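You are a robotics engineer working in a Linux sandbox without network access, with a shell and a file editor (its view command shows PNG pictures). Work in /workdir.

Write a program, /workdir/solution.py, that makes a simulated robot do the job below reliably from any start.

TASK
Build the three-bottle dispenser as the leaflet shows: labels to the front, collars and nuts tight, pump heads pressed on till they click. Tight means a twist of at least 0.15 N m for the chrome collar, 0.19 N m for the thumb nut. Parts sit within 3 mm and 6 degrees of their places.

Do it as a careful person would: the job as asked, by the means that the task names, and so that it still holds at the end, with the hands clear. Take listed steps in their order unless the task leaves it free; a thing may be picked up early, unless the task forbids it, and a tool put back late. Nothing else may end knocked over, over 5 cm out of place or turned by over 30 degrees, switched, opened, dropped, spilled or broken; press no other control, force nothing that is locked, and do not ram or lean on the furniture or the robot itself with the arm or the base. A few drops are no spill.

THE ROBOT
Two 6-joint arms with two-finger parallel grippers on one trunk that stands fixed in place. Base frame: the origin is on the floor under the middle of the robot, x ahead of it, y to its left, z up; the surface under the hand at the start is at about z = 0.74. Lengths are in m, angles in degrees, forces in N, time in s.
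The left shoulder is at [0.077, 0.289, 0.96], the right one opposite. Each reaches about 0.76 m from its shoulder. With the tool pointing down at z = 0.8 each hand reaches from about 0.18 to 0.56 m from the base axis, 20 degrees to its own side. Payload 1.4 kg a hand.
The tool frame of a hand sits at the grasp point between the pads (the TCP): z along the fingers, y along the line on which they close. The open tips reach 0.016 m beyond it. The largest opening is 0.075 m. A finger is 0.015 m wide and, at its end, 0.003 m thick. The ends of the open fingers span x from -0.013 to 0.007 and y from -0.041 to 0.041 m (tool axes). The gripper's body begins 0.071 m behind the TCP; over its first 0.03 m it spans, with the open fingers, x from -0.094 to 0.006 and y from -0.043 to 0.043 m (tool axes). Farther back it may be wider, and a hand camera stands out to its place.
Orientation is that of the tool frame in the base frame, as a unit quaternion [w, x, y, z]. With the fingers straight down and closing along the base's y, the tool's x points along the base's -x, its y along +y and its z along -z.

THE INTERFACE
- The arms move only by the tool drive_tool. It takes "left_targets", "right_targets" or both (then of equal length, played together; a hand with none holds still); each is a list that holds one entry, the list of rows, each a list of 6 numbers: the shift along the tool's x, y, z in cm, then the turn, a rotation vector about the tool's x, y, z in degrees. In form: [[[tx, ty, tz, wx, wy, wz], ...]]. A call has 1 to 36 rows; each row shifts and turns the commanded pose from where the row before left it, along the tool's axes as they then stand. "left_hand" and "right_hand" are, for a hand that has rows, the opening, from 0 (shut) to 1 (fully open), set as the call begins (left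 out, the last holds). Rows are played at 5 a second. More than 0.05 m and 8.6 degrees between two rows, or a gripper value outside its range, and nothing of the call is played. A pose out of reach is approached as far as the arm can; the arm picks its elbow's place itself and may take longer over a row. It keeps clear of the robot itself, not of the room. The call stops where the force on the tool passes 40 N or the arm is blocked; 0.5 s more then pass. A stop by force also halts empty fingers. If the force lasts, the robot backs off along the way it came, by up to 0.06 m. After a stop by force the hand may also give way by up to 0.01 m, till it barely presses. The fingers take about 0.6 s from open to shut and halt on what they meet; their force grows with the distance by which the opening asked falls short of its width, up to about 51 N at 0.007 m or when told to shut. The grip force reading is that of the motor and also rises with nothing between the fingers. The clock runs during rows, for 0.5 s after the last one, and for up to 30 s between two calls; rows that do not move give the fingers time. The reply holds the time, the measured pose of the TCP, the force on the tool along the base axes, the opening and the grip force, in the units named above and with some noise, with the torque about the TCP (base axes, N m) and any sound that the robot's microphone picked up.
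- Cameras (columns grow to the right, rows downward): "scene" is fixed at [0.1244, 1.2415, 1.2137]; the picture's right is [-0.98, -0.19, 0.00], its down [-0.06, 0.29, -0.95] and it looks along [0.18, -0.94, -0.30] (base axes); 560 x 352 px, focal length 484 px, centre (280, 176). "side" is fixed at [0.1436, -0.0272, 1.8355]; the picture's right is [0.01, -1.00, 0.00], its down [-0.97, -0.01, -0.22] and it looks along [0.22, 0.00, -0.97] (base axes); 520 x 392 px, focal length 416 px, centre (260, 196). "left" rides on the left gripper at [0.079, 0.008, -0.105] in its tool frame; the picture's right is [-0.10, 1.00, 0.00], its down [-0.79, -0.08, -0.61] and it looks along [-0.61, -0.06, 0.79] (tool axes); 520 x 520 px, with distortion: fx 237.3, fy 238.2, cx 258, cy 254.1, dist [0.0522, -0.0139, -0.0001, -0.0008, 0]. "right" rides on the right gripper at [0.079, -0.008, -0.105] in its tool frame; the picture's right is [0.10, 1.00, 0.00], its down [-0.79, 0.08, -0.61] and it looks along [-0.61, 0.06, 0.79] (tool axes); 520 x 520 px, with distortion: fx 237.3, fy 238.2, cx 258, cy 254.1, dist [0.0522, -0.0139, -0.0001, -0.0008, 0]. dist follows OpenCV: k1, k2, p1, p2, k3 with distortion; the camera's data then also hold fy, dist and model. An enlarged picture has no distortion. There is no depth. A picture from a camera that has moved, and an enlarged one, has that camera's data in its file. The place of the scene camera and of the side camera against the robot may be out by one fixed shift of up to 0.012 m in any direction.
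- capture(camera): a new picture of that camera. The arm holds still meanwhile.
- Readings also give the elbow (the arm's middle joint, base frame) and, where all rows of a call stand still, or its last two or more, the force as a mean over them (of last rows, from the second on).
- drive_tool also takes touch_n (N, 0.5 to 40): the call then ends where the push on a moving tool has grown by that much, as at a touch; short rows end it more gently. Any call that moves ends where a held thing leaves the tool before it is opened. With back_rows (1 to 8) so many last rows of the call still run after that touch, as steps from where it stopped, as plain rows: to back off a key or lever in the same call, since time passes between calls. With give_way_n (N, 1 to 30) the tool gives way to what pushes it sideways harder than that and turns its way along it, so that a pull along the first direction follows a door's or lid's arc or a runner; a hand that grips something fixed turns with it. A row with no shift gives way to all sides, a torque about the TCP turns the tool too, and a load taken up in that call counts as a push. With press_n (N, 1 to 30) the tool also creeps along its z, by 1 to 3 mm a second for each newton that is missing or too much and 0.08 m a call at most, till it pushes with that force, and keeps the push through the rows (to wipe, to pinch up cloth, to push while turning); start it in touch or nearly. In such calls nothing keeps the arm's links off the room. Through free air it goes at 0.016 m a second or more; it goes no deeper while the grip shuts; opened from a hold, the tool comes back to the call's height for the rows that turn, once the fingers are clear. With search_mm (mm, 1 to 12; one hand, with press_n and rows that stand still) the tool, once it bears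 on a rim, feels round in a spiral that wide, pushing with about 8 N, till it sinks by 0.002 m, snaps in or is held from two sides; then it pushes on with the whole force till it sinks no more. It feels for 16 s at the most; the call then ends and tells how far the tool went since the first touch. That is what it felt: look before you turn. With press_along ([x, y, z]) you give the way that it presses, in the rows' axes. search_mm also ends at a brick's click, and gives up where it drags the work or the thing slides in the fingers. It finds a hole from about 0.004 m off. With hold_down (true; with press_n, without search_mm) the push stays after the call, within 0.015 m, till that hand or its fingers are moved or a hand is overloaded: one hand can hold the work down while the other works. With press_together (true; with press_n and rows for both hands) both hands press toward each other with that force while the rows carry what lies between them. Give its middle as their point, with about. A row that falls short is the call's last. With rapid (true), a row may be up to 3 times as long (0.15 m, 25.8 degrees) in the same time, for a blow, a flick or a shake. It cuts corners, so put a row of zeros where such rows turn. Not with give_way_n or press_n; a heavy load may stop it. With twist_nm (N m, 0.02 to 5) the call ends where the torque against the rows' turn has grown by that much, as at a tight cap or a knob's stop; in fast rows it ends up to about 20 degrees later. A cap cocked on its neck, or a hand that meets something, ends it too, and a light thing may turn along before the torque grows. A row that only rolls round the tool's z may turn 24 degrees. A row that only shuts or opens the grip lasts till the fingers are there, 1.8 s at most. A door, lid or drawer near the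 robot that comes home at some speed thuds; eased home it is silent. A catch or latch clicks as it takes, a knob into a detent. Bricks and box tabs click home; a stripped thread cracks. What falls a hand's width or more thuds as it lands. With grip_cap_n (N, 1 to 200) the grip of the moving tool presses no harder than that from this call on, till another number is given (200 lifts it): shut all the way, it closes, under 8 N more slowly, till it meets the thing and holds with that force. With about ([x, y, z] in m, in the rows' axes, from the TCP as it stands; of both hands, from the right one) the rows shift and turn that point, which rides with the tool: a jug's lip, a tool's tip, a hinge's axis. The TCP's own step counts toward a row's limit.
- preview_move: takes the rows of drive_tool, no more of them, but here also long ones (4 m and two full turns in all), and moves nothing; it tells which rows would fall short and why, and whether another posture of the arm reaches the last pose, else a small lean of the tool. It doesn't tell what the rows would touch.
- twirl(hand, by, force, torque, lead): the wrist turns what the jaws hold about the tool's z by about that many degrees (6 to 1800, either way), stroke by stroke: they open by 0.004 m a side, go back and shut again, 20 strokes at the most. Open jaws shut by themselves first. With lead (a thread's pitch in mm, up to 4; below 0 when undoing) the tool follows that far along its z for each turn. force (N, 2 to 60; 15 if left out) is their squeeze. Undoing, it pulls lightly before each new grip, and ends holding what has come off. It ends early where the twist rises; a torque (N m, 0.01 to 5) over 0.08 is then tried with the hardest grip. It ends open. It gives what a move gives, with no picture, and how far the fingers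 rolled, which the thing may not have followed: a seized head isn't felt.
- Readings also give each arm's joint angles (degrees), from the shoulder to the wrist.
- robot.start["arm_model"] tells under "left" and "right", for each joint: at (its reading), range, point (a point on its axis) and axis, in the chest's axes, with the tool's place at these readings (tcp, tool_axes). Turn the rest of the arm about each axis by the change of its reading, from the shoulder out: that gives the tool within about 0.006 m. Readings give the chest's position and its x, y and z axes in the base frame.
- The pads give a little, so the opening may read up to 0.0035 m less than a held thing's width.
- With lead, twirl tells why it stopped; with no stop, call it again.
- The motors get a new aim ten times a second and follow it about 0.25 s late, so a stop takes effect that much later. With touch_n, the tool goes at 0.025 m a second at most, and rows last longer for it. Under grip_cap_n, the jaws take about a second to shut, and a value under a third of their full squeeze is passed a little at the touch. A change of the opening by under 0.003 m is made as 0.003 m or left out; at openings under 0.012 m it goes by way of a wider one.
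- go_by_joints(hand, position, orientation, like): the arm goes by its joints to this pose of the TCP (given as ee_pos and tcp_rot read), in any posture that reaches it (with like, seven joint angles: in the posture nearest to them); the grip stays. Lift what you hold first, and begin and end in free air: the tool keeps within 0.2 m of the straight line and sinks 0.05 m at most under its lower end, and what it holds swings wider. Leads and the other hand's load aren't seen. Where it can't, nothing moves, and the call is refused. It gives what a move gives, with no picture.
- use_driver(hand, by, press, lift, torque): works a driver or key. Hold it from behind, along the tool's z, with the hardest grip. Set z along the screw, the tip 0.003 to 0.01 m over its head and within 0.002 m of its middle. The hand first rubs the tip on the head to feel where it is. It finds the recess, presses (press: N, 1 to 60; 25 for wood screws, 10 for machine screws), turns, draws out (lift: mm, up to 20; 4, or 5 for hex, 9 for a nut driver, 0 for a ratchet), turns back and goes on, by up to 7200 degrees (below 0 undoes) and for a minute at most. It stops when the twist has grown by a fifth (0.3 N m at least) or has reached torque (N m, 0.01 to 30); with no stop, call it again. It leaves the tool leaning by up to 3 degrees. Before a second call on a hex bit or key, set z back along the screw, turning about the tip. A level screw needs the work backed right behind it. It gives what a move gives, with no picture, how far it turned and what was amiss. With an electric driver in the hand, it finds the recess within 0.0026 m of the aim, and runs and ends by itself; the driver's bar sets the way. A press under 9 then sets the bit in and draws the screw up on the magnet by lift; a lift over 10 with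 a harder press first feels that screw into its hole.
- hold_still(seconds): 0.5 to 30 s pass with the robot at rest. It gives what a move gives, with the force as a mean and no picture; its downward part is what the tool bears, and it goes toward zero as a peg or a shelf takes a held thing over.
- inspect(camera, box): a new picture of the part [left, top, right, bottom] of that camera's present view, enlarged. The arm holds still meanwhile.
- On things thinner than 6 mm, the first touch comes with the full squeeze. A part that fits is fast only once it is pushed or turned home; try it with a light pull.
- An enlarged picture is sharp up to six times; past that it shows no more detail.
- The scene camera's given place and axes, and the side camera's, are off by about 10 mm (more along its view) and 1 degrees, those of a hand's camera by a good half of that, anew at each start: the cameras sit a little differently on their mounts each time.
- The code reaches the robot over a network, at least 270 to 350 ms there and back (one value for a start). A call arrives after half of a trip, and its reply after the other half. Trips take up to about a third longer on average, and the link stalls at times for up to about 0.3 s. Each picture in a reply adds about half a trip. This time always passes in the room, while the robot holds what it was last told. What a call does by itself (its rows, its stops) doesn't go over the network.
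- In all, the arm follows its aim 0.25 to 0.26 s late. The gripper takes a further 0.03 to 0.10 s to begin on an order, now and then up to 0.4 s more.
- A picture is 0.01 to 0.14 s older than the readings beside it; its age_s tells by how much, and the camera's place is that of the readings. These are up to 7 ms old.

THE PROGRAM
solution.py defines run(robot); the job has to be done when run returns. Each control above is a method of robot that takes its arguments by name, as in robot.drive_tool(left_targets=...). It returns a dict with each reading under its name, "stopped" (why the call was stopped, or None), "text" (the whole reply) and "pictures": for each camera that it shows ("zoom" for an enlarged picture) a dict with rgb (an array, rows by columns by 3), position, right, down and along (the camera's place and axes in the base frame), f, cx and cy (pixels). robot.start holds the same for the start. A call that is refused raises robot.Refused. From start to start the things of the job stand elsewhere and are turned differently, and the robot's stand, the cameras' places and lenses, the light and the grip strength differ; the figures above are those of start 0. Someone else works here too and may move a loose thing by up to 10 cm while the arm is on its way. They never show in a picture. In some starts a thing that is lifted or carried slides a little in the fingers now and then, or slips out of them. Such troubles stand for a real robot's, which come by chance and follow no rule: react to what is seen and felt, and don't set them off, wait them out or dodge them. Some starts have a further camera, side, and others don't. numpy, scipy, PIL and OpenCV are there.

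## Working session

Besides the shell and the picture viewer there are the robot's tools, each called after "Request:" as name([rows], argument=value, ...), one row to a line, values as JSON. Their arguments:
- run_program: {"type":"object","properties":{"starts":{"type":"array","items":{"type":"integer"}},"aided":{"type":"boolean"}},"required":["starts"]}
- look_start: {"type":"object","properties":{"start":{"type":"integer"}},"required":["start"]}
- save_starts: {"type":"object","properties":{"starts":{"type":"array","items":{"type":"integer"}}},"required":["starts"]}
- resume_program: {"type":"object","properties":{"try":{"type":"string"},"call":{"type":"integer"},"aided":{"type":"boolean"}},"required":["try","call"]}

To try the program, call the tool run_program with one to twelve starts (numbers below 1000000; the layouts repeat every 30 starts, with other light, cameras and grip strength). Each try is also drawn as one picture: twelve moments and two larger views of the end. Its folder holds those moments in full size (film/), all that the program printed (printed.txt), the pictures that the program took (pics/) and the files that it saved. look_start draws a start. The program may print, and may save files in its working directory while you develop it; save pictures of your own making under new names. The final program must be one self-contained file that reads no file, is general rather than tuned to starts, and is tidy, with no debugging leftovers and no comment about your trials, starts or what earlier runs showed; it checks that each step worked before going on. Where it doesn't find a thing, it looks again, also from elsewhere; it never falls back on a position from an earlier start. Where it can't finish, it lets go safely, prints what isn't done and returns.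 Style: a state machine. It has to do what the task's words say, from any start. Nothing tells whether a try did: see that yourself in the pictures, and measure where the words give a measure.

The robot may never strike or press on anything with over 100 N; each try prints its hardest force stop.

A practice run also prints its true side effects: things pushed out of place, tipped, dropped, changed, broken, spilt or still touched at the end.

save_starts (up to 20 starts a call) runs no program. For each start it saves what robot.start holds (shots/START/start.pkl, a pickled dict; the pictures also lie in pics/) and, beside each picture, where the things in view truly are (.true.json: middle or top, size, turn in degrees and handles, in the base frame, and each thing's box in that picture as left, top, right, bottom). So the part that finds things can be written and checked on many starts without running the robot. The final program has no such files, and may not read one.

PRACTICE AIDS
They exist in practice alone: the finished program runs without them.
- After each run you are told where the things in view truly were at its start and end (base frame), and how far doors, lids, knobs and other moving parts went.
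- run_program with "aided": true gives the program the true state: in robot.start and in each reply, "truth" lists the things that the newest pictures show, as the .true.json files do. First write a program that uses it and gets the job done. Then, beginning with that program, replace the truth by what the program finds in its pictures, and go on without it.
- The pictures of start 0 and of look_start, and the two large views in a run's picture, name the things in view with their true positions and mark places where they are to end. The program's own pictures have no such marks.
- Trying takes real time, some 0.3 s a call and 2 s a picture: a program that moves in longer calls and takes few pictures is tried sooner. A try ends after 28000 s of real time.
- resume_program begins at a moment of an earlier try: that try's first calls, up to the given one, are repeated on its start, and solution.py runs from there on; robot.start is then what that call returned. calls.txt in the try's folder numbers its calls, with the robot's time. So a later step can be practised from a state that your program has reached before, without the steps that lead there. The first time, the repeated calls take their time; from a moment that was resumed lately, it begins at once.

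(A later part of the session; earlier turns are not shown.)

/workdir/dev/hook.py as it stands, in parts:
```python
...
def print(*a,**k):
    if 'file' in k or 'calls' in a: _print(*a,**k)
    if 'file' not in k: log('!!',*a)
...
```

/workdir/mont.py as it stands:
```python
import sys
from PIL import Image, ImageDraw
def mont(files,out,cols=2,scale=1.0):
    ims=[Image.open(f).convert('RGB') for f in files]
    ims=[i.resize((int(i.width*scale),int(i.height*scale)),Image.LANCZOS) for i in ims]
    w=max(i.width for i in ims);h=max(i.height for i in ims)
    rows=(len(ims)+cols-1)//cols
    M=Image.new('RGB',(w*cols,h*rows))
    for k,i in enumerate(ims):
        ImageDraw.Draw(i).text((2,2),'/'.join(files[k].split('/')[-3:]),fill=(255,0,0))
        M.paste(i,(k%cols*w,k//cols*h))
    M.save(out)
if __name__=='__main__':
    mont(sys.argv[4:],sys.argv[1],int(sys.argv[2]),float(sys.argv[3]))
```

View /workdir/runs/028_start3/film.png

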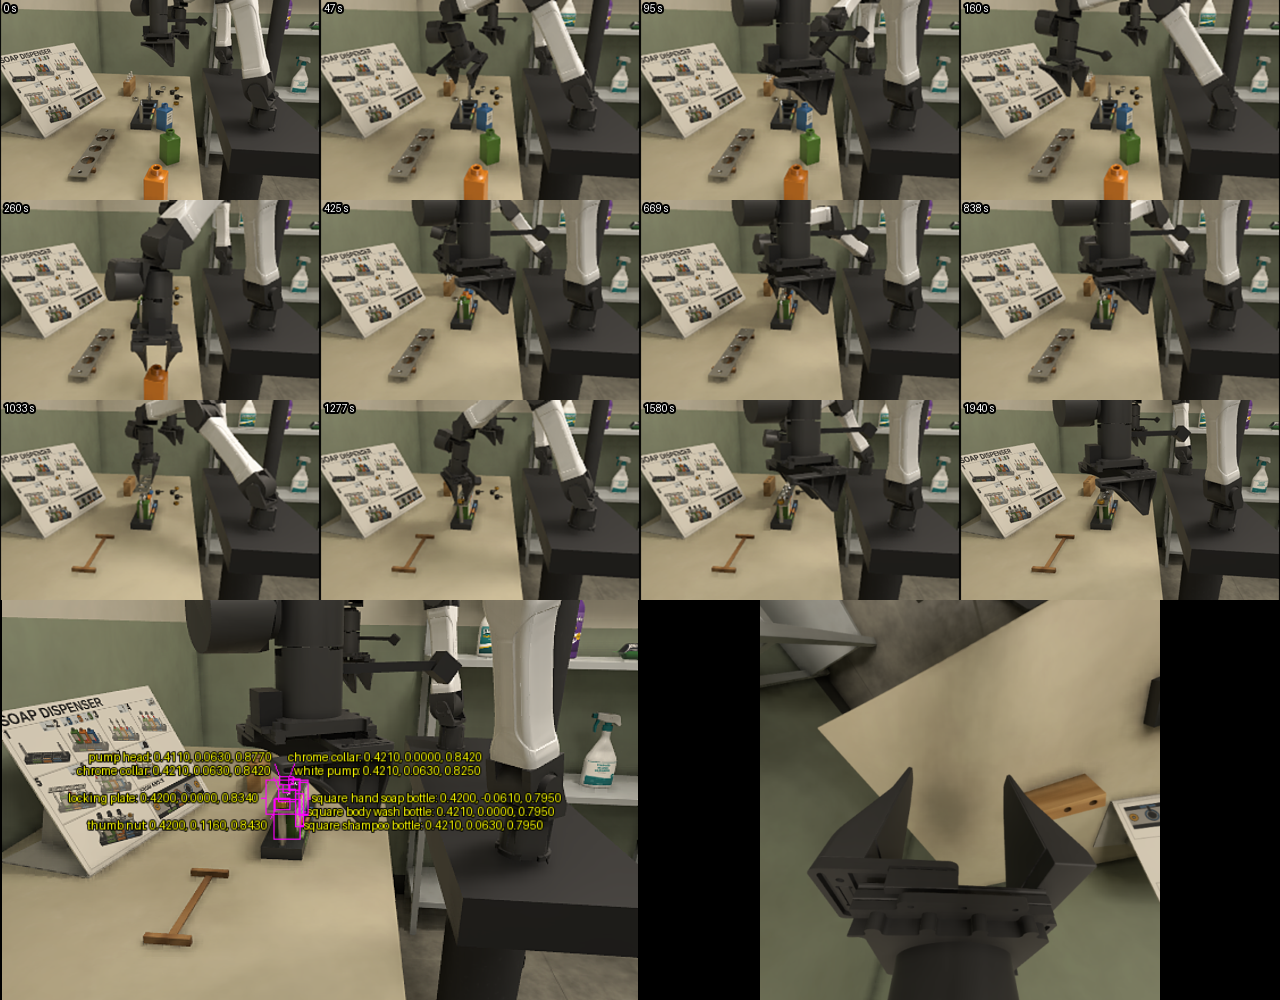

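```bash
cd /workdir && awk '/^== align @67[0-9]|^== align @68[0-9]/{p=1} /^== choose @698/{p=0} p' runs/028_start3/dev.log | cut -c1-210; echo; awk '/^== insert @71[0-9]/{p=1} /^== verify @7[0-9]*/{p=0} p' runs/028_start3/dev.log | cut -c1-210; echo; awk '/^== approach @734/{p=1} /^== verify @74[0-9]*/{p=0} p' runs/028_start3/dev.log | cut -c1-210
```

```text
== align @678 1740s real2467 head 62
  v679 STAND q0.64 n90 sh0.31 d [ 1.   0.7  0.2  0.1 -0.1 -0.1] at [1.  0.7 0.2] tilt0.2 yaw-0.1 
  v680 head q0.94 n135 sh0.82 d [ 0.   0.  -0.   0.  -0.   0.1] at [  0.   59.5 139.4] tilt1.0 yaw0.4 vs truth [ 10.1 -19.9   0.4] yaw 0 (tilt 1)
  v680 pump q0.98 n65 sh0.28 d [0.3 0.2 0.1 0.  0.  0. ] at [ 0.3 62.2 36.1] tilt0.0 yaw0.1 vs truth [ 10.9 -19.3   0.1] yaw 0 (tilt 0)
 #681 1744s r n4 [-0.6  2.1  1.3]  F [2.2 1.8 0.3] T [-0.01, 0.04, -0.02] w24.8 f52   
  v682 STAND q0.62 n80 sh0.29 d [ 0.9  0.7  0.1  0.1 -0.1 -0.1] at [0.9 0.7 0.1] tilt0.2 yaw-0.0 
  v683 head q0.95 n137 sh0.82 d [ 0.   0.   0.   0.   0.  -0.1] at [  0.8  62.4 139.2] tilt0.0 yaw-0.3 vs truth [ 10.9 -20.    0.2] yaw -0 (tilt 0)
  v683 pump q0.94 n64 sh0.29 d [0.3 0.1 0.  0.  0.  0. ] at [ 0.3 62.1 36. ] tilt0.0 yaw0.1 vs truth [ 10.9 -19.3   0. ] yaw 0 (tilt 0)
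== insert @683 1744s real2482 head 62
 #684 1748s r n12 [0. 0. 0.] press=4 F [1.1 1.3 3.7] T [-0.04, 0.04, 0.03] w24.8 f52   
  v685 head q0.94 n136 sh0.82 d [ 0.   0.  -0.  -0.   0.   0.1] at [  0.5  62.  130.1] tilt0.1 yaw-0.2 vs truth [ 10.6 -19.2  -0.9] yaw 1 (tilt 0)
== click @685 1748s real2495 head 62
 #686 1752s r n12 [0. 0. 0.] press=20 F [-2.3 -2.  15.9] T [-0.05, 0.05, 0.04] w24.8 f52   
  v687 head q0.96 n138 sh0.82 d [-0.  -0.   0.  -0.   0.  -0.2] at [  3.7  63.1 122.2] tilt1.5 yaw-0.6 vs truth [  9.8 -20.2  -2.8] yaw 0 (tilt 2)
 #688 1756s r n10 [0. 0. 0.] press=1 F [-2.4 -2.1  4.3] T [-0.01, -0.02, -0.01] w24.8 f52   
== release @688 1756s real2525 head 62
 #689 1758s r n2 [0. 0. 0.] grip=200 open=0.48 F [0.3 0.5 0.8] T [-0.03, 0.01, -0.02] w35.6 f0   
 #690 1760s r n7 [-18.1  -1.3 -36.8]  F [-0.4 -0.7 -0.2] T [-0.02, -0.04, 0.03] w35.6 f0   
== verify @690 1760s real2530 head 62
  v691 STAND q0.59 n61 sh0.23 d [ 1.2 -0.3  0.1  0.1 -0.1 -0.2] at [ 1.2 -0.3  0.1] tilt0.1 yaw-0.2 
  v692 head q0.97 n183 sh1.00 d [ 0.4  0.2  2.6  0.8 -1.8 -0.1] at [  0.8  62.3 126.6] tilt2.0 yaw-0.1 vs truth [ 10.8 -19.9   1.6] yaw 1 (tilt 3)
 #693 1765s r n12 [-12.4 -10.7 -90. ] open=1 F [2.3 1.4 0.6] T [-0.02, 0.0, 0.02] w74.6 f0   
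  v694 STAND q0.75 n49 sh0.15 d [ 0.3  0.6  0.3  0.1 -0.  -0.1] at [0.3 0.6 0.3] tilt0.1 yaw-0.1 
  v695 head q0.88 n164 sh1.00 d [-0.1  0.3  2.9  0.5 -1.2  0.6] at [  0.2  62.4 126.9] tilt1.3 yaw0.7 vs truth [ 10.2 -19.8   1.9] yaw 2 (tilt 3)
 #696 1771s r n20 [ 18.1 -79.6   9.7] open=1 F [3.1 1.1 0.7] T [0.03, 0.02, 0.01] w74.6 f0   
  v697 STAND q0.83 n43 sh0.14 d [ 1.1  0.9  0.4  0.1 -0.1  0.1] at [1.1 0.9 0.4] tilt0.2 yaw0.1 
  v698 head q0.94 n184 sh1.00 d [ 0.2  0.8  2.   0.9 -2.1  0.4] at [  0.6  62.9 126. ] tilt2.3 yaw0.4 vs truth [ 10.6 -19.4   1. ] yaw 1 (tilt 3)

== insert @714 1803s real2596 head 0
 #715 1807s r n11 [0. 0. 0.] press=4 F [1.4 1.  3.3] T [-0.03, 0.06, 0.0] w24.8 f52   
  v716 head q0.92 n135 sh0.81 d [-0. -0.  0.  0.  0. -0.] at [  0.6   0.4 131.2] tilt0.1 yaw-0.2 vs truth [ 10.7 -19.9   0.2] yaw 1 (tilt 0)
== click @716 1807s real2610 head 0
 #717 1811s r n12 [0. 0. 0.] press=20 F [-1.1 -1.3 16.7] T [0.0, 0.0, -0.01] w24.8 f51   
  v718 head q0.94 n137 sh0.81 d [ 0.   0.  -0.  -0.   0.1  0. ] at [  1.1   0.7 123.7] tilt0.6 yaw-0.2 vs truth [ 10.2 -19.5  -2.3] yaw 1 (tilt 1)
 #719 1815s r n10 [0. 0. 0.] press=1 F [-2.2 -1.9  3.3] T [0.01, 0.02, 0.05] w24.8 f52   
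== release @719 1815s real2637 head 0
 #720 1817s r n2 [0. 0. 0.] grip=200 open=0.48 F [-0.1 -0.2  0.4] T [-0.01, -0.01, 0.03] w35.6 f0   
 #721 1820s r n7 [-12.6  -0.4 -39. ]  F [-0.2 -0.1 -0.7] T [0.01, -0.02, 0.02] w35.6 f0   

== approach @734 1843s real2663 head 0 left pitch/roll [16.  0.] az-30 seat cost0.4
 #735 1851s r n26 [ 133.7 -386.9  -12.8] open=1 F [ 0.1 -0.3  0.8] T [0.02, 0.02, 0.02] w74.6 f0   
 #736 1858s l n30 [-124.2 -452.4   97.9] open=0.533 F [ 0.6 -1.2  0.4] T [0.04, -0.01, 0.08] w39.9 f0   
  v737 head q0.92 n174 sh1.00 d [ 0.5  0.4 -0.5  0.   0.  -0.3] at [  1.3   1.1 127. ] tilt0.9 yaw-0.5 vs truth [ 11.5 -19.2  -0. ] yaw 0 (tilt 1)
== grip @737 1858s real2671 head 0
 #738 1862s l n11 [ 6.7 -0.8 25.1]  F [ 0.1 -0.1  0.4] T [0.0, 0.02, 0.01] w39.9 f0   
  v739 head q0.96 n171 sh1.00 d [-0.3 -0.3 -0.5  0.   0.  -0. ] at [  1.1   0.8 126.5] tilt0.9 yaw-0.6 vs truth [ 11.2 -19.5  -0.5] yaw 0 (tilt 1)
 #740 1866s l n11 [ 1.2 -0.   1.6]  F [-0.4  0.3  0.5] T [0.02, 0.04, 0.05] w39.9 f0   
 #741 1868s l n5 [0. 0. 0.] grip=200 open=0 F [ 0.8 -0.3  3. ] T [0.0, 0.03, 0.05] w24.8 f52   
== insert @741 1868s real2682 head 0
 #742 1870s l n10 [0. 0. 0.] press=4 F [ 0.7 -0.3  5.3] T [0.03, 0.01, 0.02] w24.8 f52   
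  v743 head q0.92 n132 sh0.80 d [ 0.3 -0.3 -0.1  0.3  0.1 -0.2] at [  1.4   1.2 126.5] tilt1.2 yaw-0.7 vs truth [ 11.5 -19.   -0.5] yaw 0 (tilt 1)
== click @743 1870s real2694 head 0
 #744 1874s l n12 [0. 0. 0.] press=20 F [-1.9  1.7 17.3] T [0.08, 0.07, 0.04] w24.8 f52  {'heard': 'snap'} 
  v745 head q0.92 n132 sh0.80 d [ 0.  -0.  -0.   0.   0.1  0.1] at [  1.8   0.8 119.4] tilt1.2 yaw-0.6 vs truth [ 11.  -18.4  -3.6] yaw 0 (tilt 1)
 #746 1878s l n10 [0. 0. 0.] press=1 F [-2.3  1.9  3.8] T [-0.02, 0.0, 0.03] w24.8 f52   
== release @746 1878s real2723 head 0
 #747 1879s l n2 [0. 0. 0.] grip=200 open=0.48 F [-0.1  0.5  0.8] T [-0.01, -0.01, 0.01] w35.6 f0   
 #748 1881s l n6 [-11.1  -0.5 -36.7]  F [ 0.1  0.  -0.7] T [-0.02, -0.01, 0.01] w35.6 f0   
```

```bash
cd /workdir && awk '/^== unhand @5[0-9][0-9]/{p=1} /^== recover/{p=0} p' runs/028_start15/dev.log | grep -v '^== screw' | grep -v 'open=0.5' | cut -c1-150 | awk 'NR<8 || NR>50'; echo; awk '/^== unhand @6[6-9][0-9]/{p=1} /^== recover/{p=0} p' runs/028_start15/dev.log | grep -v '^== screw' | cut -c1-150 | awk 'NR<30 || NR>54'; echo;  awk '/^== unhand @6[2-9][0-9]/{p=1} /^== recover/{p=0} p' runs/028_start2/dev.log | grep -v '^== screw' | grep -v 'open=0.5' | cut -c1-150 | tail -9
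```

```text
== unhand @530 1343s real1597 nut 116
 #531 1346s r n9 [-0.7  3.7  3.4] grip=32 twist=0.2 open=0 F [-5.8 -4.8  5.1] T [0.03, 0.07, 0.01] w24.7 f32   
  v533 nut q0.94 n50 sh0.56 d [ 1.3 -1.8  0.8  0.   0.   0. ] at [  1.4 114.2 103.1] tilt0.0 yaw102.3 vs truth [ -4.2 -16.1   0.1] yaw 0 (tilt 0)
 #534 1354s r n13 [-0.3  7.7  4.1] grip=32 twist=0.2 open=0 F [-3.3 -3.6 -0.7] T [-0.05, 0.02, 0.02] w24.7 f30   
  v536 nut q0.97 n57 sh0.63 d [ 1.2 -1.8 -0.1  0.   0.   0. ] at [  1.3 114.3 103. ] tilt0.0 yaw102.3 vs truth [ -4.3 -16.1   0. ] yaw 0 (tilt 0)
 #537 1362s r n13 [0.2 7.7 4.8] grip=32 twist=0.2 open=0 F [-2.9 -4.3  1.2] T [-0.07, 0.08, 0.03] w23.2 f29   
  v539 nut q0.94 n49 sh0.56 d [ 1.2 -2.2 -0.2  0.   0.   0. ] at [  1.3 113.9 102.8] tilt0.0 yaw102.3 vs truth [ -4.3 -16.5  -0.2] yaw 0 (tilt 0)
  v605 nut q0.98 n44 sh0.48 d [ 1.1 -1.   0.3  0.   0.   0. ] at [  1.1 115.   98.6] tilt0.0 yaw102.3 vs truth [ -4.4 -15.3   0.6] yaw 0 (tilt 0)
 #606 1547s r n13 [-0.   7.7  4.4] grip=32 twist=0.2 open=0 F [-0.6 -4.2  0.2] T [-0.09, -0.09, 0.07] w23.2 f28   
  v608 nut q0.95 n41 sh0.46 d [ 1.1 -1.4 -0.9  0.   0.   0. ] at [  1.1 114.7  97.7] tilt0.0 yaw102.3 vs truth [ -4.4 -15.7  -0.3] yaw 0 (tilt 0)
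 #609 1556s r n13 [0.8 7.7 5.4] grip=32 twist=0.2 open=0 F [ 0.4 -1.2  0.2] T [-0.16, -0.05, 0.02] w23.6 f28   
  v611 nut q0.93 n39 sh0.45 d [ 1.2 -1.6  0.7  0.   0.   0. ] at [  1.3 114.5  98.4] tilt0.0 yaw102.3 vs truth [ -4.3 -15.9   0.4] yaw 0 (tilt 0)
 #612 1564s r n13 [-0.2  7.7  4.2] grip=32 twist=0.2 open=0 F [ 1.1 -3.  -1. ] T [0.06, 0.15, 0.1] w23.2 f29   
  v614 nut q0.93 n38 sh0.44 d [-0.1 -1.5 -0.8  0.   0.   0. ] at [ -0.  114.5  97.6] tilt0.0 yaw102.3 vs truth [ -4.6 -16.8  -0.4] yaw 0 (tilt 0)
 #615 1572s r n13 [0.7 7.7 5.3] grip=32 twist=0.2 open=0 F [ 0.  -3.4  0.3] T [-0.05, -0.05, 0.03] w24.7 f29   
  v617 nut q0.90 n38 sh0.45 d [-0.2 -1.7  0.1  0.   0.   0. ] at [ -0.1 114.2  97.6] tilt0.0 yaw102.3 vs truth [ -4.6 -17.    0.6] yaw 0 (tilt 0)
 #618 1581s r n13 [0.2 7.7 4.6] grip=32 twist=0.2 open=0 F [ 0.9 -3.9  0.7] T [0.1, 0.0, 0.05] w23.6 f30   
  v620 nut q0.98 n40 sh0.44 d [-0.  -1.1 -0.8  0.   0.   0. ] at [  0.  114.9  96.9] tilt0.0 yaw102.3 vs truth [ -4.5 -16.4  -0.1] yaw 0 (tilt 0)
 #621 1590s r n13 [0.7 7.7 5.3] grip=32 twist=0.2 open=0 F [-2.3 -1.4  1.1] T [0.02, -0.03, 0.01] w0.0 f26   
!! screw: the fingers came off the nut

== unhand @688 1733s real2284 nut -116
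 #689 1739s r n18 [0.1 7.5 2.2] grip=32 twist=0.2 open=0 F [ 1.2 -0.1  3.2] T [0.18, -0.13, -0.02] w23.6 f31 in row 18: the torque grew by the amount 
 #690 1745s r n24 [-1.2 -9.8 -0.1] open=0.504 F [-3.9 -0.3 -0.2] T [-0.01, 0.0, -0.01] w37.2 f0   
  v691 nut q0.94 n76 sh1.00 d [ 0.2 -1.9  0.1  0.   0.   0. ] at [   0.3 -117.9  102.7] tilt0.0 yaw72.3 vs truth [-16.  -17.   -0.3] yaw 0 (tilt 0)
== tighten @691 1745s real2310 nut -116
 #692 1748s r n5 [-0.1  0.6 -0.1]  F [ 1.8  0.6 -0.3] T [0.0, 0.0, 0.02] w37.2 f0   
 #693 1750s r n5 [0. 0. 0.] grip=200 open=0 F [ 0.9  0.7 -0. ] T [-0.14, 0.18, -0.02] w24.3 f51   
 #694 1751s r n3 [-0.   0.2 -0. ]  F [4.2 1.1 0.8] T [-0.08, 0.11, 0.03] w24.3 f51   
 #695 1753s r n3 [-0.   0.2 -0. ]  F [4.  0.9 0.7] T [-0.07, 0.03, 0.03] w24.3 f51   
 #696 1754s r n3 [ 0.   0.2 -0.1]  F [ 0.6 -0.1  0.2] T [0.13, -0.3, 0.05] w24.3 f51   
 #697 1756s r n3 [ 0.   0.2 -0.1]  F [3.7 0.1 0.8] T [0.0, 0.15, 0.04] w24.3 f51   
 #698 1757s r n3 [ 0.   0.2 -0.1]  F [3.7 0.5 0.3] T [-0.04, 0.14, 0.04] w24.3 f51   
 #699 1758s r n3 [ 0.   0.2 -0.1]  F [4.9 0.4 0.6] T [-0.02, 0.33, 0.02] w24.3 f51   
 #700 1760s r n3 [ 0.   0.2 -0.1]  F [ 2.5  0.6 -0. ] T [-0.04, 0.1, 0.01] w24.3 f51   
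 #701 1761s r n3 [ 0.   0.2 -0.1]  F [3.5 0.5 0.6] T [0.05, 0.1, 0.04] w24.3 f51   
 #702 1763s r n3 [ 0.   0.2 -0.1]  F [ 3.5  0.2 -0.2] T [0.1, 0.03, 0.0] w24.3 f51   
 #703 1764s r n3 [-0.   0.2 -0. ]  F [ 3.9  0.7 -0.3] T [0.0, 0.05, 0.04] w24.3 f51   
 #704 1766s r n3 [-0.   0.2 -0. ]  F [ 3.9  0.8 -0.4] T [0.04, -0.01, 0.01] w24.3 f51   
 #705 1767s r n3 [-0.   0.3  0. ]  F [ 3.4  0.8 -0.5] T [0.07, -0.05, 0.04] w23.9 f51   
 #706 1769s r n3 [-0.   0.3  0. ]  F [ 3.5  0.8 -0.2] T [0.07, -0.01, 0.04] w23.9 f51   
 #707 1770s r n3 [-0.1  0.4  0.1]  F [2.7 1.1 0.2] T [-0.11, -0.17, 0.04] w23.9 f51   
 #708 1774s r n14 [-0.3 -3.9  0.8] open=0.504 F [-3.8  0.6 -0.6] T [-0.01, -0.03, 0.01] w38.0 f0   
  v709 nut q0.94 n76 sh1.00 d [-0.1 -1.6 -0.   0.   0.   0. ] at [  -0.  -117.6  102.7] tilt0.0 yaw72.3 vs truth [-16.3 -16.6  -0.3] yaw 0 (tilt 0)
 #710 1782s r n27 [ 0.4 10.2  1.9] grip=32 twist=0.2 open=0 F [-2.7 -1.2  0.7] T [-0.13, -0.05, 0.07] w23.2 f29   
 #711 1788s r n25 [ -1.6 -10.1  -1.5] open=0.504 F [-3.6 -0.5 -0.4] T [-0.02, -0.01, -0.01] w38.4 f0   
  v712 nut q0.90 n73 sh1.00 d [ 0.1 -1.9 -0.5  0.   0.   0. ] at [   0.2 -117.9  102.2] tilt0.0 yaw72.3 vs truth [-16.2 -16.9   0.2] yaw 0 (tilt 0)
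 #713 1795s r n27 [ 0.6 10.2  2.3] grip=32 twist=0.2 open=0 F [-2.2 -1.1 -0.3] T [-0.08, 0.17, 0.02] w24.3 f30   
 #714 1801s r n25 [ -1.6 -10.1  -1.5] open=0.504 F [-4.  -1.6 -0.2] T [0.01, -0.01, 0.02] w37.2 f0   
  v715 nut q0.98 n79 sh1.00 d [-0.1 -1.8 -0.7  0.   0.   0. ] at [   0.  -117.8  101.5] tilt0.0 yaw72.3 vs truth [-16.3 -16.8  -0.5] yaw 0 (tilt 0)
 #741 1923s r n25 [ -1.6 -10.1  -1.5] open=0.504 F [-4.1 -0.8 -0.1] T [-0.03, 0.0, -0.01] w37.2 f0   
  v742 nut q0.95 n77 sh1.00 d [-0.1 -0.8 -0.5  0.   0.   0. ] at [  -0.1 -116.8   96.2] tilt0.0 yaw72.3 vs truth [-16.3 -15.9  -0.8] yaw 0 (tilt 0)
 #743 1930s r n27 [ 0.6 10.2  2.4] grip=32 twist=0.2 open=0 F [-1.4 -1.1  1.2] T [-0.19, 0.25, 0.14] w23.6 f27   
 #744 1936s r n25 [ -1.6 -10.1  -1.5] open=0.504 F [-2.5 -0.3 -0.1] T [-0.01, -0.01, -0.03] w37.2 f0   
  v745 nut q0.95 n77 sh1.00 d [ 0.3 -2.2 -0.6  0.   0.   0. ] at [   0.4 -118.2   95.6] tilt0.0 yaw72.3 vs truth [-16.  -17.2  -0.4] yaw 0 (tilt 0)
 #746 1942s r n27 [ 0.6 10.2  2.4] grip=32 twist=0.2 open=0 F [-0.5 -0.6  0. ] T [0.0, -0.03, 0.02] w0.0 f37 in row 19: the held thing left the tool  
!! screw: the fingers came off the nut

  v688 nut q0.95 n79 sh1.00 d [ 2.  -4.1 -1.2  0.   0.   0. ] at [   1.9 -120.1   97.1] tilt0.0 yaw0.8 vs truth [-5.9 16.8 -0.9] yaw 0 (tilt 0)
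 #689 1788s r n18 [-2.1  7.9  4.9] grip=32 twist=0.2 open=0 F [-2.2 -3.4 -0.2] T [-0.05, 0.05, 0.02] w23.0 f28   
  v691 nut q0.96 n82 sh0.98 d [ 1.8 -3.3  0.6  0.   0.   0. ] at [   1.8 -119.4   97.6] tilt0.0 yaw0.8 vs truth [-6.  17.6 -0.4] yaw 0 (tilt 0)
 #692 1798s r n18 [-2.9  8.   3.3] grip=32 twist=0.2 open=0 F [-2.2 -3.1 -0.8] T [0.02, 0.06, 0.01] w23.0 f32   
  v694 nut q0.95 n76 sh0.96 d [ 1.9 -4.6 -1.5  0.   0.   0. ] at [   1.8 -120.6   96.1] tilt0.0 yaw0.8 vs truth [-6.  16.3 -1.9] yaw 0 (tilt 0)
 #695 1808s r n18 [-2.   7.9  5.2] grip=32 twist=0.2 open=0 F [-1.4 -3.5  0.3] T [0.04, 0.08, 0.06] w23.0 f28   
  v697 nut q0.96 n77 sh0.95 d [ 1.8 -4.1  0.1  0.   0.   0. ] at [   1.7 -120.1   96.2] tilt0.0 yaw0.8 vs truth [-6.1 16.8 -0.8] yaw 0 (tilt 0)
 #698 1819s r n18 [-2.7  8.   3.7] grip=32 twist=0.2 open=0 F [-1.4 -0.5  0.4] T [0.04, -0.02, -0.01] w0.0 f33   
!! screw: the fingers came off the nut
```

```bash
cd /workdir && awk '/^== approach @627/{p=1} /^== verify/{p=0} p' runs/028_start15/dev.log | grep -v '^== screw' | grep -v 'open=0.5' | cut -c1-150 ; echo;  awk '/^== approach @705/{p=1} /^== verify/{p=0} p' runs/028_start2/dev.log | grep -v '^== screw' | grep -v 'open=0.5' | cut -c1-150; for s in 3 17; do awk '/^== unhand.*nut/{p=1; print} /^== tighten/{p=0} p' runs/028_start$s/dev.log | grep -E 'twist=|nut q' | sed -E 's/.*T \[[^,]*,[^,]*, ([^]]*)\].*/\1/; s/.*at \[ *[^ ]+ +[^ ]+ +([^ ]+) *\].*vs truth \[ *[^ ]+ +[^ ]+ +([^ ]+) *\].*/(\1|\2)/' | tr '\n' ' '; echo; done
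```

```text
== approach @627 1607s real2049 nut 116 left pitch/roll [23.  0.] az-45 seat cost1.9
 #628 1612s r n9 [-23.6   5.4  13.7] open=1 F [ 1.  -0.8  0.7] T [0.06, -0.01, -0.01] w74.9 f0   
  v630 nut q0.93 n75 sh1.00 d [-0.8  0.7 -2.2  0.   0.   0. ] at [ -1.6 116.9  95.9] tilt0.0 yaw-2.7 vs truth [ -6.  -14.3  -1.1] yaw 0 (tilt 0)
== grip @630 1615s real2053 nut 116
 #631 1619s l n11 [15.4  0.9 26.8]  F [-0.2  0.3  1. ] T [0.04, 0.03, 0.02] w39.9 f0   
  v632 nut q0.94 n76 sh0.93 d [-0.5  0.2 -0.4  0.   0.   0. ] at [ -2.1 117.1  95.5] tilt0.0 yaw-2.7 vs truth [ -6.5 -14.1  -1.5] yaw 0 (tilt 0)
 #633 1622s l n5 [0. 0. 0.] grip=200 open=0 F [-0.  -0.5  4.1] T [0.1, -0.07, 0.02] w24.7 f51   
== insert @633 1622s real2058 nut 116
 #634 1624s l n10 [0. 0. 0.] press=4 F [-0.1 -0.4  4.8] T [0.02, -0.03, 0.04] w24.7 f51   
  v635 nut q0.93 n56 sh0.68 d [-0.  -0.1  0.2  0.2  0.2  0. ] at [ -2.  117.5  95.7] tilt0.2 yaw-2.7 vs truth [ -6.4 -13.7  -1.3] yaw 0 (tilt 0)
== unhand @635 1624s real2066 nut 116
 #636 1628s l n12 [-3.9  4.5  1.9] grip=32 twist=0.2 open=0 F [-5.3  3.1  1.8] T [-0.07, -0.16, 0.06] w24.7 f32   
  v638 nut q0.90 n73 sh0.92 d [-3.1 -0.8  0.2  0.   0.   0. ] at [ -3.1 115.   95.9] tilt0.0 yaw-2.7 vs truth [ -7.6 -16.1  -1.1] yaw 0 (tilt 0)
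 #639 1638s l n17 [-3.8  7.8  1.3] grip=32 twist=0.2 open=0 F [-4.7  0.  -0.4] T [0.05, 0.03, 0.02] w24.7 f30   
  v641 nut q0.96 n78 sh0.93 d [-2.7 -0.5 -0.7  0.   0.   0. ] at [ -2.7 115.3  95.2] tilt0.0 yaw-2.7 vs truth [ -7.2 -15.8  -1.8] yaw 0 (tilt 0)
 #642 1648s l n17 [-3.4  7.8  2.2] grip=32 twist=0.2 open=0 F [-3.6 -0.5  1. ] T [0.15, 0.16, 0.05] w23.6 f27   
  v644 nut q0.93 n70 sh0.85 d [-2.6 -0.6 -0.4  0.   0.   0. ] at [ -2.6 115.3  94.8] tilt0.0 yaw-2.7 vs truth [ -7.1 -15.9  -1.2] yaw 0 (tilt 0)
 #645 1657s l n17 [-3.6  7.8  1.9] grip=32 twist=0.2 open=0 F [-2.7  0.3 -0.3] T [-0.03, 0.27, 0.03] w23.2 f29   
  v647 nut q0.97 n73 sh0.86 d [-2.8 -0.8 -0.1  0.   0.   0. ] at [ -2.8 115.1  94.7] tilt0.0 yaw-2.7 vs truth [ -7.3 -16.   -1.3] yaw 0 (tilt 0)
 #648 1666s l n17 [-3.7  7.8  1.6] grip=32 twist=0.2 open=0 F [ 2.  -1.5  3.2] T [0.06, -0.07, -0.27] w23.2 f26 in row 10: the torque grew by the amou
  v650 nut q0.97 n73 sh0.85 d [-2.7 -0.6 -0.4  0.   0.   0. ] at [ -2.6 115.2  94.3] tilt0.0 yaw-2.7 vs truth [ -7.1 -15.9  -1.7] yaw 0 (tilt 0)
== tighten @650 1668s real2168 nut 116
 #651 1671s l n5 [-0.4  1.2  0.5]  F [ 2.8 -1.4  0.1] T [0.03, 0.0, 0.04] w38.0 f0   
 #652 1673s l n5 [0. 0. 0.] grip=200 open=0 F [ 3.1 -2.9 -0.1] T [0.38, 0.06, 0.1] w24.7 f51   
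 #653 1674s l n3 [-0.2  0.5  0. ]  F [ 1.9 -2.8 -0.4] T [0.21, -0.01, 0.34] w24.7 f51   
 #654 1676s l n3 [-0.2  0.5  0. ]  F [ 1.7 -3.3  0.4] T [0.27, -0.04, 0.32] w24.7 f51   
 #655 1677s l n3 [-0.2  0.4  0. ]  F [ 1.6 -3.3 -0. ] T [0.26, 0.0, 0.36] w24.7 f52   
 #656 1678s l n3 [-0.2  0.4 -0. ]  F [ 1.6 -2.6  0. ] T [0.27, -0.03, 0.36] w24.7 f51   
 #657 1680s l n3 [-0.2  0.4 -0. ]  F [-0.8 -2.2  0.5] T [0.2, -0.07, 0.23] w24.7 f52   
 #658 1681s l n3 [-0.2  0.4 -0. ]  F [-2.8  0.6 -0.3] T [0.0, 0.02, 0.08] w23.9 f51   
 #659 1683s l n3 [-0.2  0.4 -0. ]  F [-2.7  0.6  0.2] T [0.04, -0.04, 0.05] w23.6 f51   
 #660 1684s l n3 [-0.2  0.4 -0. ]  F [-3.2 -0.4 -0.3] T [0.01, -0.04, 0.46] w23.2 f51   
== release @660 1684s real2225 nut 116
 #661 1686s l n2 [0. 0. 0.] grip=200 open=0.477 F [-0.9 -0.1 -1.7] T [0.04, -0.01, 0.0] w36.1 f0   
 #662 1688s l n6 [-12.    0.2 -36.6]  F [-1.1  0.3 -0.7] T [-0.04, 0.01, 0.01] w36.1 f0   

== approach @705 1832s real2447 nut -116 right pitch/roll [36.  0.] az45 seat cost2.7
  v707 nut q0.98 n79 sh0.91 d [-0.1  0.2 -1.2  0.   0.   0. ] at [  -0.3 -116.4   96.5] tilt0.0 yaw0.8 vs truth [-8.2 20.5 -0.5] yaw 0 (tilt 0)
== grip @707 1835s real2450 nut -116
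 #708 1839s r n11 [15.3 -1.3 20.5]  F [-0.7 -0.5  0.8] T [-0.01, 0.04, 0.05] w40.0 f0   
  v709 nut q0.98 n79 sh0.87 d [ 0.1 -0.1  0.2  0.   0.   0. ] at [  -0.2 -116.5   96.7] tilt0.0 yaw0.8 vs truth [-8.1 20.4 -0.3] yaw 0 (tilt 0)
 #710 1842s r n11 [-1.  -0.9  1.2]  F [-0.  -0.6  0.9] T [-0.05, 0.05, 0.03] w40.0 f0   
 #711 1844s r n5 [0. 0. 0.] grip=200 open=0 F [ 0.2 -0.7  1.5] T [0.05, 0.06, 0.05] w24.8 f53   
== insert @711 1844s real2458 nut -116
 #712 1847s r n10 [0. 0. 0.] press=4 F [-2.6 -1.6  5.5] T [-0.06, -0.04, 0.05] w24.8 f53   
  v713 nut q1.00 n78 sh0.84 d [ 0.   0.2 -0.1  0.1  0.1 -0.1] at [   0.5 -116.3   96.8] tilt0.3 yaw0.5 vs truth [-7.4 20.6 -0.2] yaw 0 (tilt 0)
== unhand @713 1847s real2469 nut -116
 #714 1851s r n13 [1.8 7.1 3.5] grip=32 twist=0.2 open=0 F [-1.8 -1.4  0. ] T [-0.1, 0.03, 0.07] w24.8 f33   
  v716 nut q0.99 n80 sh0.87 d [ 1.2 -2.7 -0.9  0.   0.   0. ] at [   1.2 -118.7   95.9] tilt0.0 yaw0.8 vs truth [-6.7 18.2 -1.1] yaw 0 (tilt 0)
 #717 1862s r n19 [-0.7 13.   7.3] grip=32 twist=0.2 open=0 F [-1.1 -2.2  0.8] T [-0.08, 0.03, 0.07] w23.0 f30   
  v719 nut q0.98 n79 sh0.87 d [ 1.4 -3.2 -0.   0.   0.   0. ] at [   1.4 -119.2   95.9] tilt0.0 yaw0.8 vs truth [-6.4 17.7 -0.1] yaw 0 (tilt 0)
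 #720 1872s r n19 [-1.2 13.   6.7] grip=32 twist=0.2 open=0 F [-1.3 -1.1 -0.2] T [-0.14, -0.02, 0.04] w24.8 f31   
  v722 nut q0.99 n80 sh0.87 d [ 1.1 -3.1 -0.7  0.   0.   0. ] at [   1.  -119.1   95.3] tilt0.0 yaw0.8 vs truth [-6.8 17.8 -0.7] yaw 0 (tilt 0)
 #723 1881s r n19 [-0.8 13.   7.2] grip=32 twist=0.2 open=0 F [-1.7 -0.2  0. ] T [0.04, -0.01, -0.43] w23.4 f31 in row 12: the torque grew by the amou
  v725 nut q1.00 n76 sh0.82 d [ 1.2 -2.9 -0.1  0.   0.   0. ] at [   1.2 -118.9   95.2] tilt0.0 yaw0.8 vs truth [-6.7 18.  -0.8] yaw 0 (tilt 0)
== tighten @725 1884s real2561 nut -116
 #726 1886s r n5 [-0.2  1.4  0.6]  F [ 2.8  0.5 -0. ] T [0.05, -0.02, 0.06] w38.2 f0   
 #727 1888s r n5 [0. 0. 0.] grip=200 open=0 F [-0.1  0.6 -0.2] T [0.01, 0.22, 0.13] w24.5 f53   
 #728 1890s r n3 [-0.1  0.6  0.2]  F [5.1 0.9 0.3] T [-0.12, 0.17, 0.54] w24.8 f53   
== release @728 1890s real2575 nut -116
 #729 1891s r n2 [0. 0. 0.] grip=200 open=0.477 F [ 1.6  0.6 -0.2] T [0.05, -0.01, 0.03] w35.6 f0   
 #730 1894s r n6 [-25.4   3.5 -28.3]  F [ 0.1 -0.5 -0.7] T [-0.03, -0.01, -0.03] w35.6 f0   
0.07 (104.|1.) 0.06 (103.6|0.6) 0.03 (103.4|0.4) 0.02 (103.1|1.1) 0.03 (102.7|0.7) 0.01 (102.2|0.2) 0.05 (102.3|0.3) 0.02 (101.9|0.9) 0.03 (101.6|0.6) 0.04 (101.3|0.3) 0.04 (101.|-0.) 0.03 (101.1|1.1) 0.09 (100.5|0.5) 0.04 (100.4|0.4) 0.03 (100.1|1.1) 0.02 (99.8|0.8) 0.05 (99.6|0.6) 0.05 (99.|-0.) 0.05 (98.9|0.9) 0.07 (98.7|0.7) 0.08 (98.5|0.5) 0.04 (98.1|0.1) 0.03 (97.6|0.6) 0.01 (97.4|0.4) 0.0 (97.2|0.2) 0.05 (96.8|0.8) 0.01 (96.8|0.8) -0.3 (96.5|0.5) 0.07 (103.5|0.5) 0.04 (103.4|0.4) 0.04 (102.8|-0.2) 0.08 (102.7|-0.3) 0.05 (102.3|0.3) 0.07 (102.|0.) 0.01 (101.6|-0.4) 0.04 (101.2|0.2) 0.04 (101.4|0.4) 0.04 (101.1|0.1) 0.05 (100.7|-0.3) 0.04 (100.2|0.2) 0.09 (100.2|0.2) 0.04 (99.9|-0.1) 0.05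 (99.6|-0.4) 0.03 (99.4|0.4) 0.02 (98.6|-0.4) 0.05 (98.8|-0.2) 0.05 (98.4|0.4) 0.06 (98.4|0.4) 0.05 (97.8|-0.2) 0.01 (97.6|-0.4) 0.03 (97.6|0.6) 0.01 (97.2|0.2) 0.04 (97.1|0.1) 0.03 (96.5|-0.5) 0.08 (95.9|-0.1) 0.04 (95.6|-0.4) -0.15 (95.9|-0.1) 
0.07 (102.9|-0.1) 0.01 (102.7|-0.3) 0.05 (102.1|0.1) 0.05 (101.9|-0.1) 0.02 (101.7|-0.3) 0.0 (101.|0.) 0.05 (100.5|-0.5) 0.05 (100.3|0.3) 0.0 (99.7|-0.3) 0.07 (99.7|-0.3) 0.04 (99.1|0.1) 0.01 (98.7|-0.3) 0.06 (98.1|0.1) 0.01 (97.5|-0.5) 0.05 (97.2|-0.8) 0.03 (97.|-0.) 0.05 (96.8|-0.2) 0.04 (96.5|0.5) 0.02 (95.8|-0.2) -0.25 (95.9|-0.1) 0.05 (103.7|0.7) 0.06 (103.8|0.8) 0.04 (103.6|0.6) 0.05 (103.3|0.3) 0.07 (103.1|1.1) 0.02 (102.7|0.7) 0.05 (102.1|0.1) 0.05 (102.1|1.1) 0.07 (101.8|0.8) 0.06 (101.5|0.5) 0.01 (101.5|0.5) 0.07 (101.1|1.1) 0.04 (100.7|0.7) 0.03 (100.6|0.6) 0.04 (100.5|0.5) 0.06 (100.1|1.1) 0.0 (99.6|0.6) 0.03 (99.6|0.6) 0.06 (99.3|0.3) 0.04 (98.9|0.9) 0.04 (98.3|0.3) 0.07 (98.5|0.5) 0.07 (98.3|1.3) 0.03 (97.9|0.9) 0.07 (97.6|0.6) 0.05 (97.3|0.3) 0.02 (97.|1.) 0.04 (96.5|0.5) -0.2 (96.6|0.6) 
```

```bash
cd /workdir && awk '/^== approach @732/{p=1} p' runs/028_start2/dev.log | grep -E '^==|!!|found|left the tool' | cut -c1-200 | head -50; awk '/^== approach @732/{p=1} p' runs/028_start2/dev.log | grep -E 'head q' | cut -c1-200 | head -30
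```

```text
== approach @732 1894s real2582 head 62 left pitch/roll [23.  0.] az-30 seat cost1.1
== grip @735 1910s real2591 head 62
== lift @739 1920s real2597 head 62
== bring @741 1921s real2600 head 62
 #742 1926s l n21 [ -76.3  201.1 -111. ]  F [-3.   1.5 -0.6] T [0.03, -0.05, 0.04] w0.0 f40 in row 13: the held thing left the tool {'heard': 'thud'} 
!! bring: the left hand met something
== recover @742 1926s real2604 head 62
== check_stand @744 1930s real2606 head 62
== search @748 1936s real2611 head 62
  v752 found [('head', '', 153, [435.0, 90.0], 90)]
  v759 found [('head', '', 148, [435.0, 91.0], 90)]
== choose @759 1979s real2662 head 62
!! choose: there is no way to bring the head at 62 mm
== recover @759 1979s real2662 head 62
== check_stand @761 1996s real2670 head 62
== search @763 2001s real2674 head 62
  v767 found [('head', '', 58, [490.0, 85.0], 88), ('head', '', 47, [488.0, 182.0], 91), ('head', '', 58, [487.0, 157.0], 93)]
  v776 found [('head', '', 40, [474.0, 115.0], 167)]
  v778 found [('head', '', 41, [482.0, 124.0], 90)]
  v799 found [('head', '', 78, [442.0, 99.0], 0), ('head', '', 48, [442.0, 98.0], 174), ('head', '', 63, [441.0, 98.0], 174), ('head', '', 87, [441.0, 98.0], 0)]
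  v803 found [('head', '', 54, [461.0, 66.0], 79)]
  v808 found [('head', '', 57, [432.0, -155.0], 166), ('head', '', 56, [432.0, -150.0], 0)]
  v817 found [('head', '', 96, [441.0, 99.0], 0), ('head', '', 85, [439.0, 96.0], 0), ('head', '', 92, [440.0, 99.0], 0), ('head', '', 75, [439.0, 97.0], 0)]
  v821 found [('head', '', 63, [463.0, 68.0], 84)]
  v826 found [('head', '', 36, [432.0, -154.0], 167)]
  v836 found [('head', '', 55, [722.0, 264.0], 86)]
  v838 found [('head', '', 40, [526.0, 53.0], 92), ('head', '', 44, [557.0, 59.0], 86), ('head', '', 39, [526.0, 141.0], 91)]
  v853 found [('head', '', 70, [776.0, 229.0], 86)]
  v867 found [('head', '', 83, [274.0, 407.0], 85)]
  v869 found [('head', '', 44, [450.0, 197.0], 74)]
  v871 found [('head', '', 71, [275.0, 409.0], 85)]
  v875 found [('head', '', 87, [737.0, 301.0], 94)]
  v879 found [('head', '', 55, [739.0, 280.0], 89)]
  v884 found [('head', '', 44, [296.0, -298.0], 90), ('head', '', 70, [482.0, -323.0], 0)]
  v884 found [('head', '', 54, [296.0, -289.0], 90), ('head', '', 38, [296.0, -309.0], 90), ('head', '', 35, [474.0, -321.0], 165), ('head', '', 112, [480.0, -323.0], 0)]
  v894 found [('head', '', 53, [466.0, -337.0], 0)]
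  v903 found [('head', '', 92, [482.0, -323.0], 0)]
  v903 found [('head', '', 103, [479.0, -323.0], 0)]
  v905 found [('head', '', 42, [432.0, -143.0], 178)]
  v905 found [('head', '', 46, [419.0, -185.0], 176), ('head', '', 57, [466.0, -337.0], 0)]
  v916 found [('head', '', 112, [434.0, -151.0], 0), ('head', '', 45, [432.0, -148.0], 175), ('head', '', 43, [432.0, -148.0], 175), ('head', '', 26, [484.0, -327.0], 173)]
  v916 found [('head', '', 112, [434.0, -151.0], 0), ('head', '', 38, [531.0, -44.0], 91), ('head', '', 41, [487.0, -335.0], 176), ('head', '', 55, [516.0, -112.0], 101), ('head', '', 52, [520.0, -109
  v927 found [('head', '', 50, [522.0, -67.0], 81)]
  v934 found [('head', '', 48, [531.0, -44.0], 91), ('head', '', 33, [488.0, -337.0], 173), ('head', '', 61, [519.0, -145.0], 92), ('head', '', 48, [499.0, -189.0], 90), ('head', '', 104, [509.0, -148
  v951 found [('head', '', 56, [292.0, 581.0], 90)]
  v960 found [('head', '', 46, [287.0, -456.0], 84), ('head', '', 51, [285.0, -459.0], 84)]
  v962 found [('head', '', 48, [260.0, -514.0], 90)]
== choose @966 3299s real3996 head 62
== preview @966 3299s real3997 head 62
== approach @969 3320s real4007 head 62 left pitch/roll [36.  0.] az0 seat cost2.0
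  v735 head q0.92 n168 sh1.00 d [ 0.6  0.2 -0.4  0.   0.   0.1] at [-134.5  -99.6   -1.3] tilt0.0 yaw-1.0 vs truth [-8.1 18.8 -1.3] yaw 1 (tilt 0)
  v737 head q0.96 n169 sh1.00 d [-0.6 -0.5 -0.2  0.   0.  -0.1] at [-135.1 -100.1   -1.4] tilt0.0 yaw-1.0 vs truth [-8.7 18.3 -1.4] yaw 1 (tilt 0)
  v741 head q0.93 n132 sh0.81 d [ 0.2 -0.2 -0.2 -0.1  0.3  0.1] at [-134.3 -101.     9.3] tilt0.2 yaw-1.1 vs truth [-8.9 18.5  0.3] yaw 1 (tilt 0)
  v748 head q0.19 n37 sh1.00 d [-0.3 -0.6 -3.3  0.1 -1.3 -2.2] at [ -0.3  61.4 127.7] tilt1.3 yaw-1.5 
  v754 head q0.93 n178 sh1.00 d [ 1.3  1.1 -0.4  0.7  0.6  0. ] at [-74.3  21.   10.9] tilt90.1 yaw157.1 
  v756 head q0.96 n154 sh1.00 d [ 0.7  2.2  0.7  0.6  0.7 -0.2] at [-75.   22.2  12.1] tilt90.3 yaw157.0 
  v759 head q0.93 n173 sh1.00 d [0.8 0.8 1.2 0.1 0.2 0. ] at [-74.9  20.7  12.4] tilt90.4 yaw156.5 
  v754 head q0.93 n178 sh1.00 d [ 0.5  0.3 -1.4  0.7  0.3  0. ] at [-74.5  21.1  11.1] tilt90.1 yaw157.2 
  v756 head q0.96 n154 sh1.00 d [-0.1  1.4 -0.5  0.4  0.4 -0.1] at [-75.   22.2  12. ] tilt90.3 yaw157.0 
  v759 head q0.93 n174 sh1.00 d [ 0. -0. -0. -0. -0.  0.] at [-74.9  20.7  12.5] tilt90.4 yaw156.5 
  v769 head q0.48 n85 sh0.92 d [-2.1  1.9 -1.5 -0.4  1.9 -0.1] at [-22.2  16.3  70.2] tilt85.9 yaw77.4 
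  v771 head q0.32 n55 sh0.89 d [-1.   0.8  0.3 -1.8  0.1  1.7] at [-21.5  15.6  72. ] tilt87.5 yaw80.7 
  v774 head q0.27 n28 sh0.58 d [ 1.3 -0.4 -0.2 -0.2  2.9 -3. ] at [-18.3  13.5  71.3] tilt84.9 yaw74.3 
  v776 head q0.42 n78 sh1.00 d [-1.6 -1.5  0.7  1.2 -0.5  0.7] at [-24.2  84.6 107.9] tilt94.1 yaw66.7 
  v778 head q0.25 n49 sh1.00 d [-1.3  1.3  0.8 -0.3 -1.5  1.8] at [-24.2  87.6 107.9] tilt95.0 yaw69.5 
  v781 head q0.16 n26 sh1.00 d [ 1.  -2.3  1.6  0.5  0.1 -1.3] at [-21.3  83.4 108.6] tilt93.4 yaw65.5 
  v776 head q0.66 n101 sh0.85 d [ 0.  -0.  -0.   0.  -0.1  0. ] at [-36.3  44.4  44.5] tilt166.4 yaw-90.0 
  v778 head q0.58 n11 sh0.12 d [-1.3 -2.7 -2.3  0.2  0.  -0.4] at [-37.6  41.7  42.2] tilt166.6 yaw-89.0 
  v781 head q0.00 n0 sh0.00 d [0. 0. 0. 0. 0. 0.] at [-32.7  47.8  39.5] tilt164.9 yaw-95.1 
  v776 head q0.40 n75 sh0.97 d [-6.  -1.5 -0.3  0.2  1.3  1.5] at [-32.9  51.9  82.8] tilt88.9 yaw-122.4 
  v778 head q0.63 n113 sh0.86 d [ 0.5  0.4  1.9 -0.1  0.3 -0. ] at [-26.8  53.7  85. ] tilt89.8 yaw-124.5 
  v781 head q0.10 n10 sh0.53 d [ 0.8  0.  -0.2 -0.3 -0.2 -0.1] at [-26.6  53.4  82.9] tilt90.2 yaw-124.9 
  v801 head q0.46 n93 sh1.00 d [-0.8 -0.2  0.6  0.   0.  -1.3] at [-70.1  28.1   2.4] tilt0.0 yaw132.7 
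  v803 head q0.36 n71 sh1.00 d [ 1.9 -0.5 -0.9  0.   0.  -0.4] at [-67.4  27.7   1. ] tilt0.0 yaw133.7 
  v805 head q0.47 n90 sh1.00 d [-1.4  1.4  0.3  0.   0.   0.7] at [-70.7  29.6   2.2] tilt0.0 yaw134.8 
  v801 head q0.43 n68 sh0.87 d [-2.3 -0.1 -4.5  0.8 -4.6  1.8] at [-51.9  -4.8  23.6] tilt74.4 yaw-111.2 
  v803 head q0.71 n122 sh0.80 d [ 0.2 -0.1 -0.7 -0.   0.1  0.1] at [-49.6  -4.5  28.3] tilt79.1 yaw-113.5 
  v805 head q0.46 n65 sh0.86 d [-0.4  1.  -0.9 -1.  -0.  -1.6] at [-50.4  -3.   28.3] tilt79.0 yaw-116.0 
  v810 head q0.88 n162 sh1.00 d [-0.5 -0.2 -0.1  0.   0.   0. ] at [ -82.6 -214.2   -0.6] tilt0.0 yaw-35.8 vs truth [-6.7 18.3 -0.6] yaw 1 (tilt 0)
  v812 head q0.95 n187 sh1.00 d [-1.8  0.1  0.5  0.   0.  -0.2] at [ -84.4 -214.1   -0. ] tilt0.0 yaw-36.0 vs truth [-8.5 18.4 -0. ] yaw 1 (tilt 0)
```

```bash
cd /workdir && R=runs/028_start2/v; python3 mont.py /tmp/m.png 4 0.6 $R/0752.png $R/0754.jpg $R/0756.jpg $R/0759.jpg $R/0765.png $R/0767.png $R/0799.png $R/0801.png $R/0803.png $R/0805.png $R/0817.png $R/0867.png; awk '/^== recover @759/{p=1} /v767/{p=0} p' runs/028_start2/dev.log | cut -c1-200; python3 - <<'E'
import pickle
d=pickle.load(open('/workdir/runs/028_start2/v/0801.pkl','rb'))
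print([t for t in d['truth'] if 'head' in t['name']])
d=pickle.load(open('/workdir/runs/028_start2/v/0759.pkl','rb'))
print([t for t in d['truth'] if 'head' in t['name']])
E
```

```text
== recover @759 1979s real2662 head 62
 #760 1993s l n2 [0. 0. 0.] grip=200 open=1 F [ 0.3 -0.3  0.8] T [0.02, 0.02, 0.0] w74.9 f0   
 #761 1996s l n6 [-24.9   1.6 -30.7]  F [-0.2 -0.2 -0.9] T [0.0, 0.01, 0.04] w74.9 f0   
== check_stand @761 1996s real2670 head 62
 #762 2001s l n22 [ -56.1   73.6 -145.8] open=1 F [ 2.1 -0.8  1.3] T [0.02, 0.05, 0.05] w74.9 f0   
  v763 STAND q0.67 n133 sh0.44 d [ 0.7  0.8 -0.2  0.  -0.   0.1] at [ 0.7  0.8 -0.2] tilt0.1 yaw0.9 
== search @763 2001s real2674 head 62
 #764 2006s l n13 [ 75.6 -18.4 109.5] open=1 F [ 0.2 -0.4  0.9] T [0.04, 0.03, -0.01] w74.9 f0   
 #766 2019s l n23 [17.  18.7  5.3] open=1 F [-0.1 -0.1  0.6] T [0.03, 0.01, -0.01] w74.9 f0   
[{'name': 'pump head', 'centre': [0.459, 0.074, 0.751], 'size': [0.026, 0.045, 0.021], 'yaw': 144.0, 'tilt': 90, 'foot_top_z': [0.733, 0.768]}, {'name': 'pump head', 'centre': [0.43, -0.157, 0.75], 'size': [0.026, 0.045, 0.021], 'yaw': -127.0, 'tilt': 0, 'foot_top_z': [0.74, 0.761]}, {'name': 'pump head', 'centre': [0.477, -0.345, 0.75], 'size': [0.026, 0.045, 0.021], 'yaw': -71.0, 'tilt': 0, 'foot_top_z': [0.74, 0.761]}]
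[{'name': 'pump head', 'centre': [0.459, 0.074, 0.751], 'size': [0.026, 0.045, 0.021], 'yaw': 144.0, 'tilt': 90, 'foot_top_z': [0.733, 0.768]}, {'name': 'pump head', 'centre': [0.43, -0.157, 0.75], 'size': [0.026, 0.045, 0.021], 'yaw': -127.0, 'tilt': 0, 'foot_top_z': [0.74, 0.761]}, {'name': 'pump head', 'centre': [0.477, -0.345, 0.75], 'size': [0.026, 0.045, 0.021], 'yaw': -71.0, 'tilt': 0, 'foot_top_z': [0.74, 0.761]}]
```

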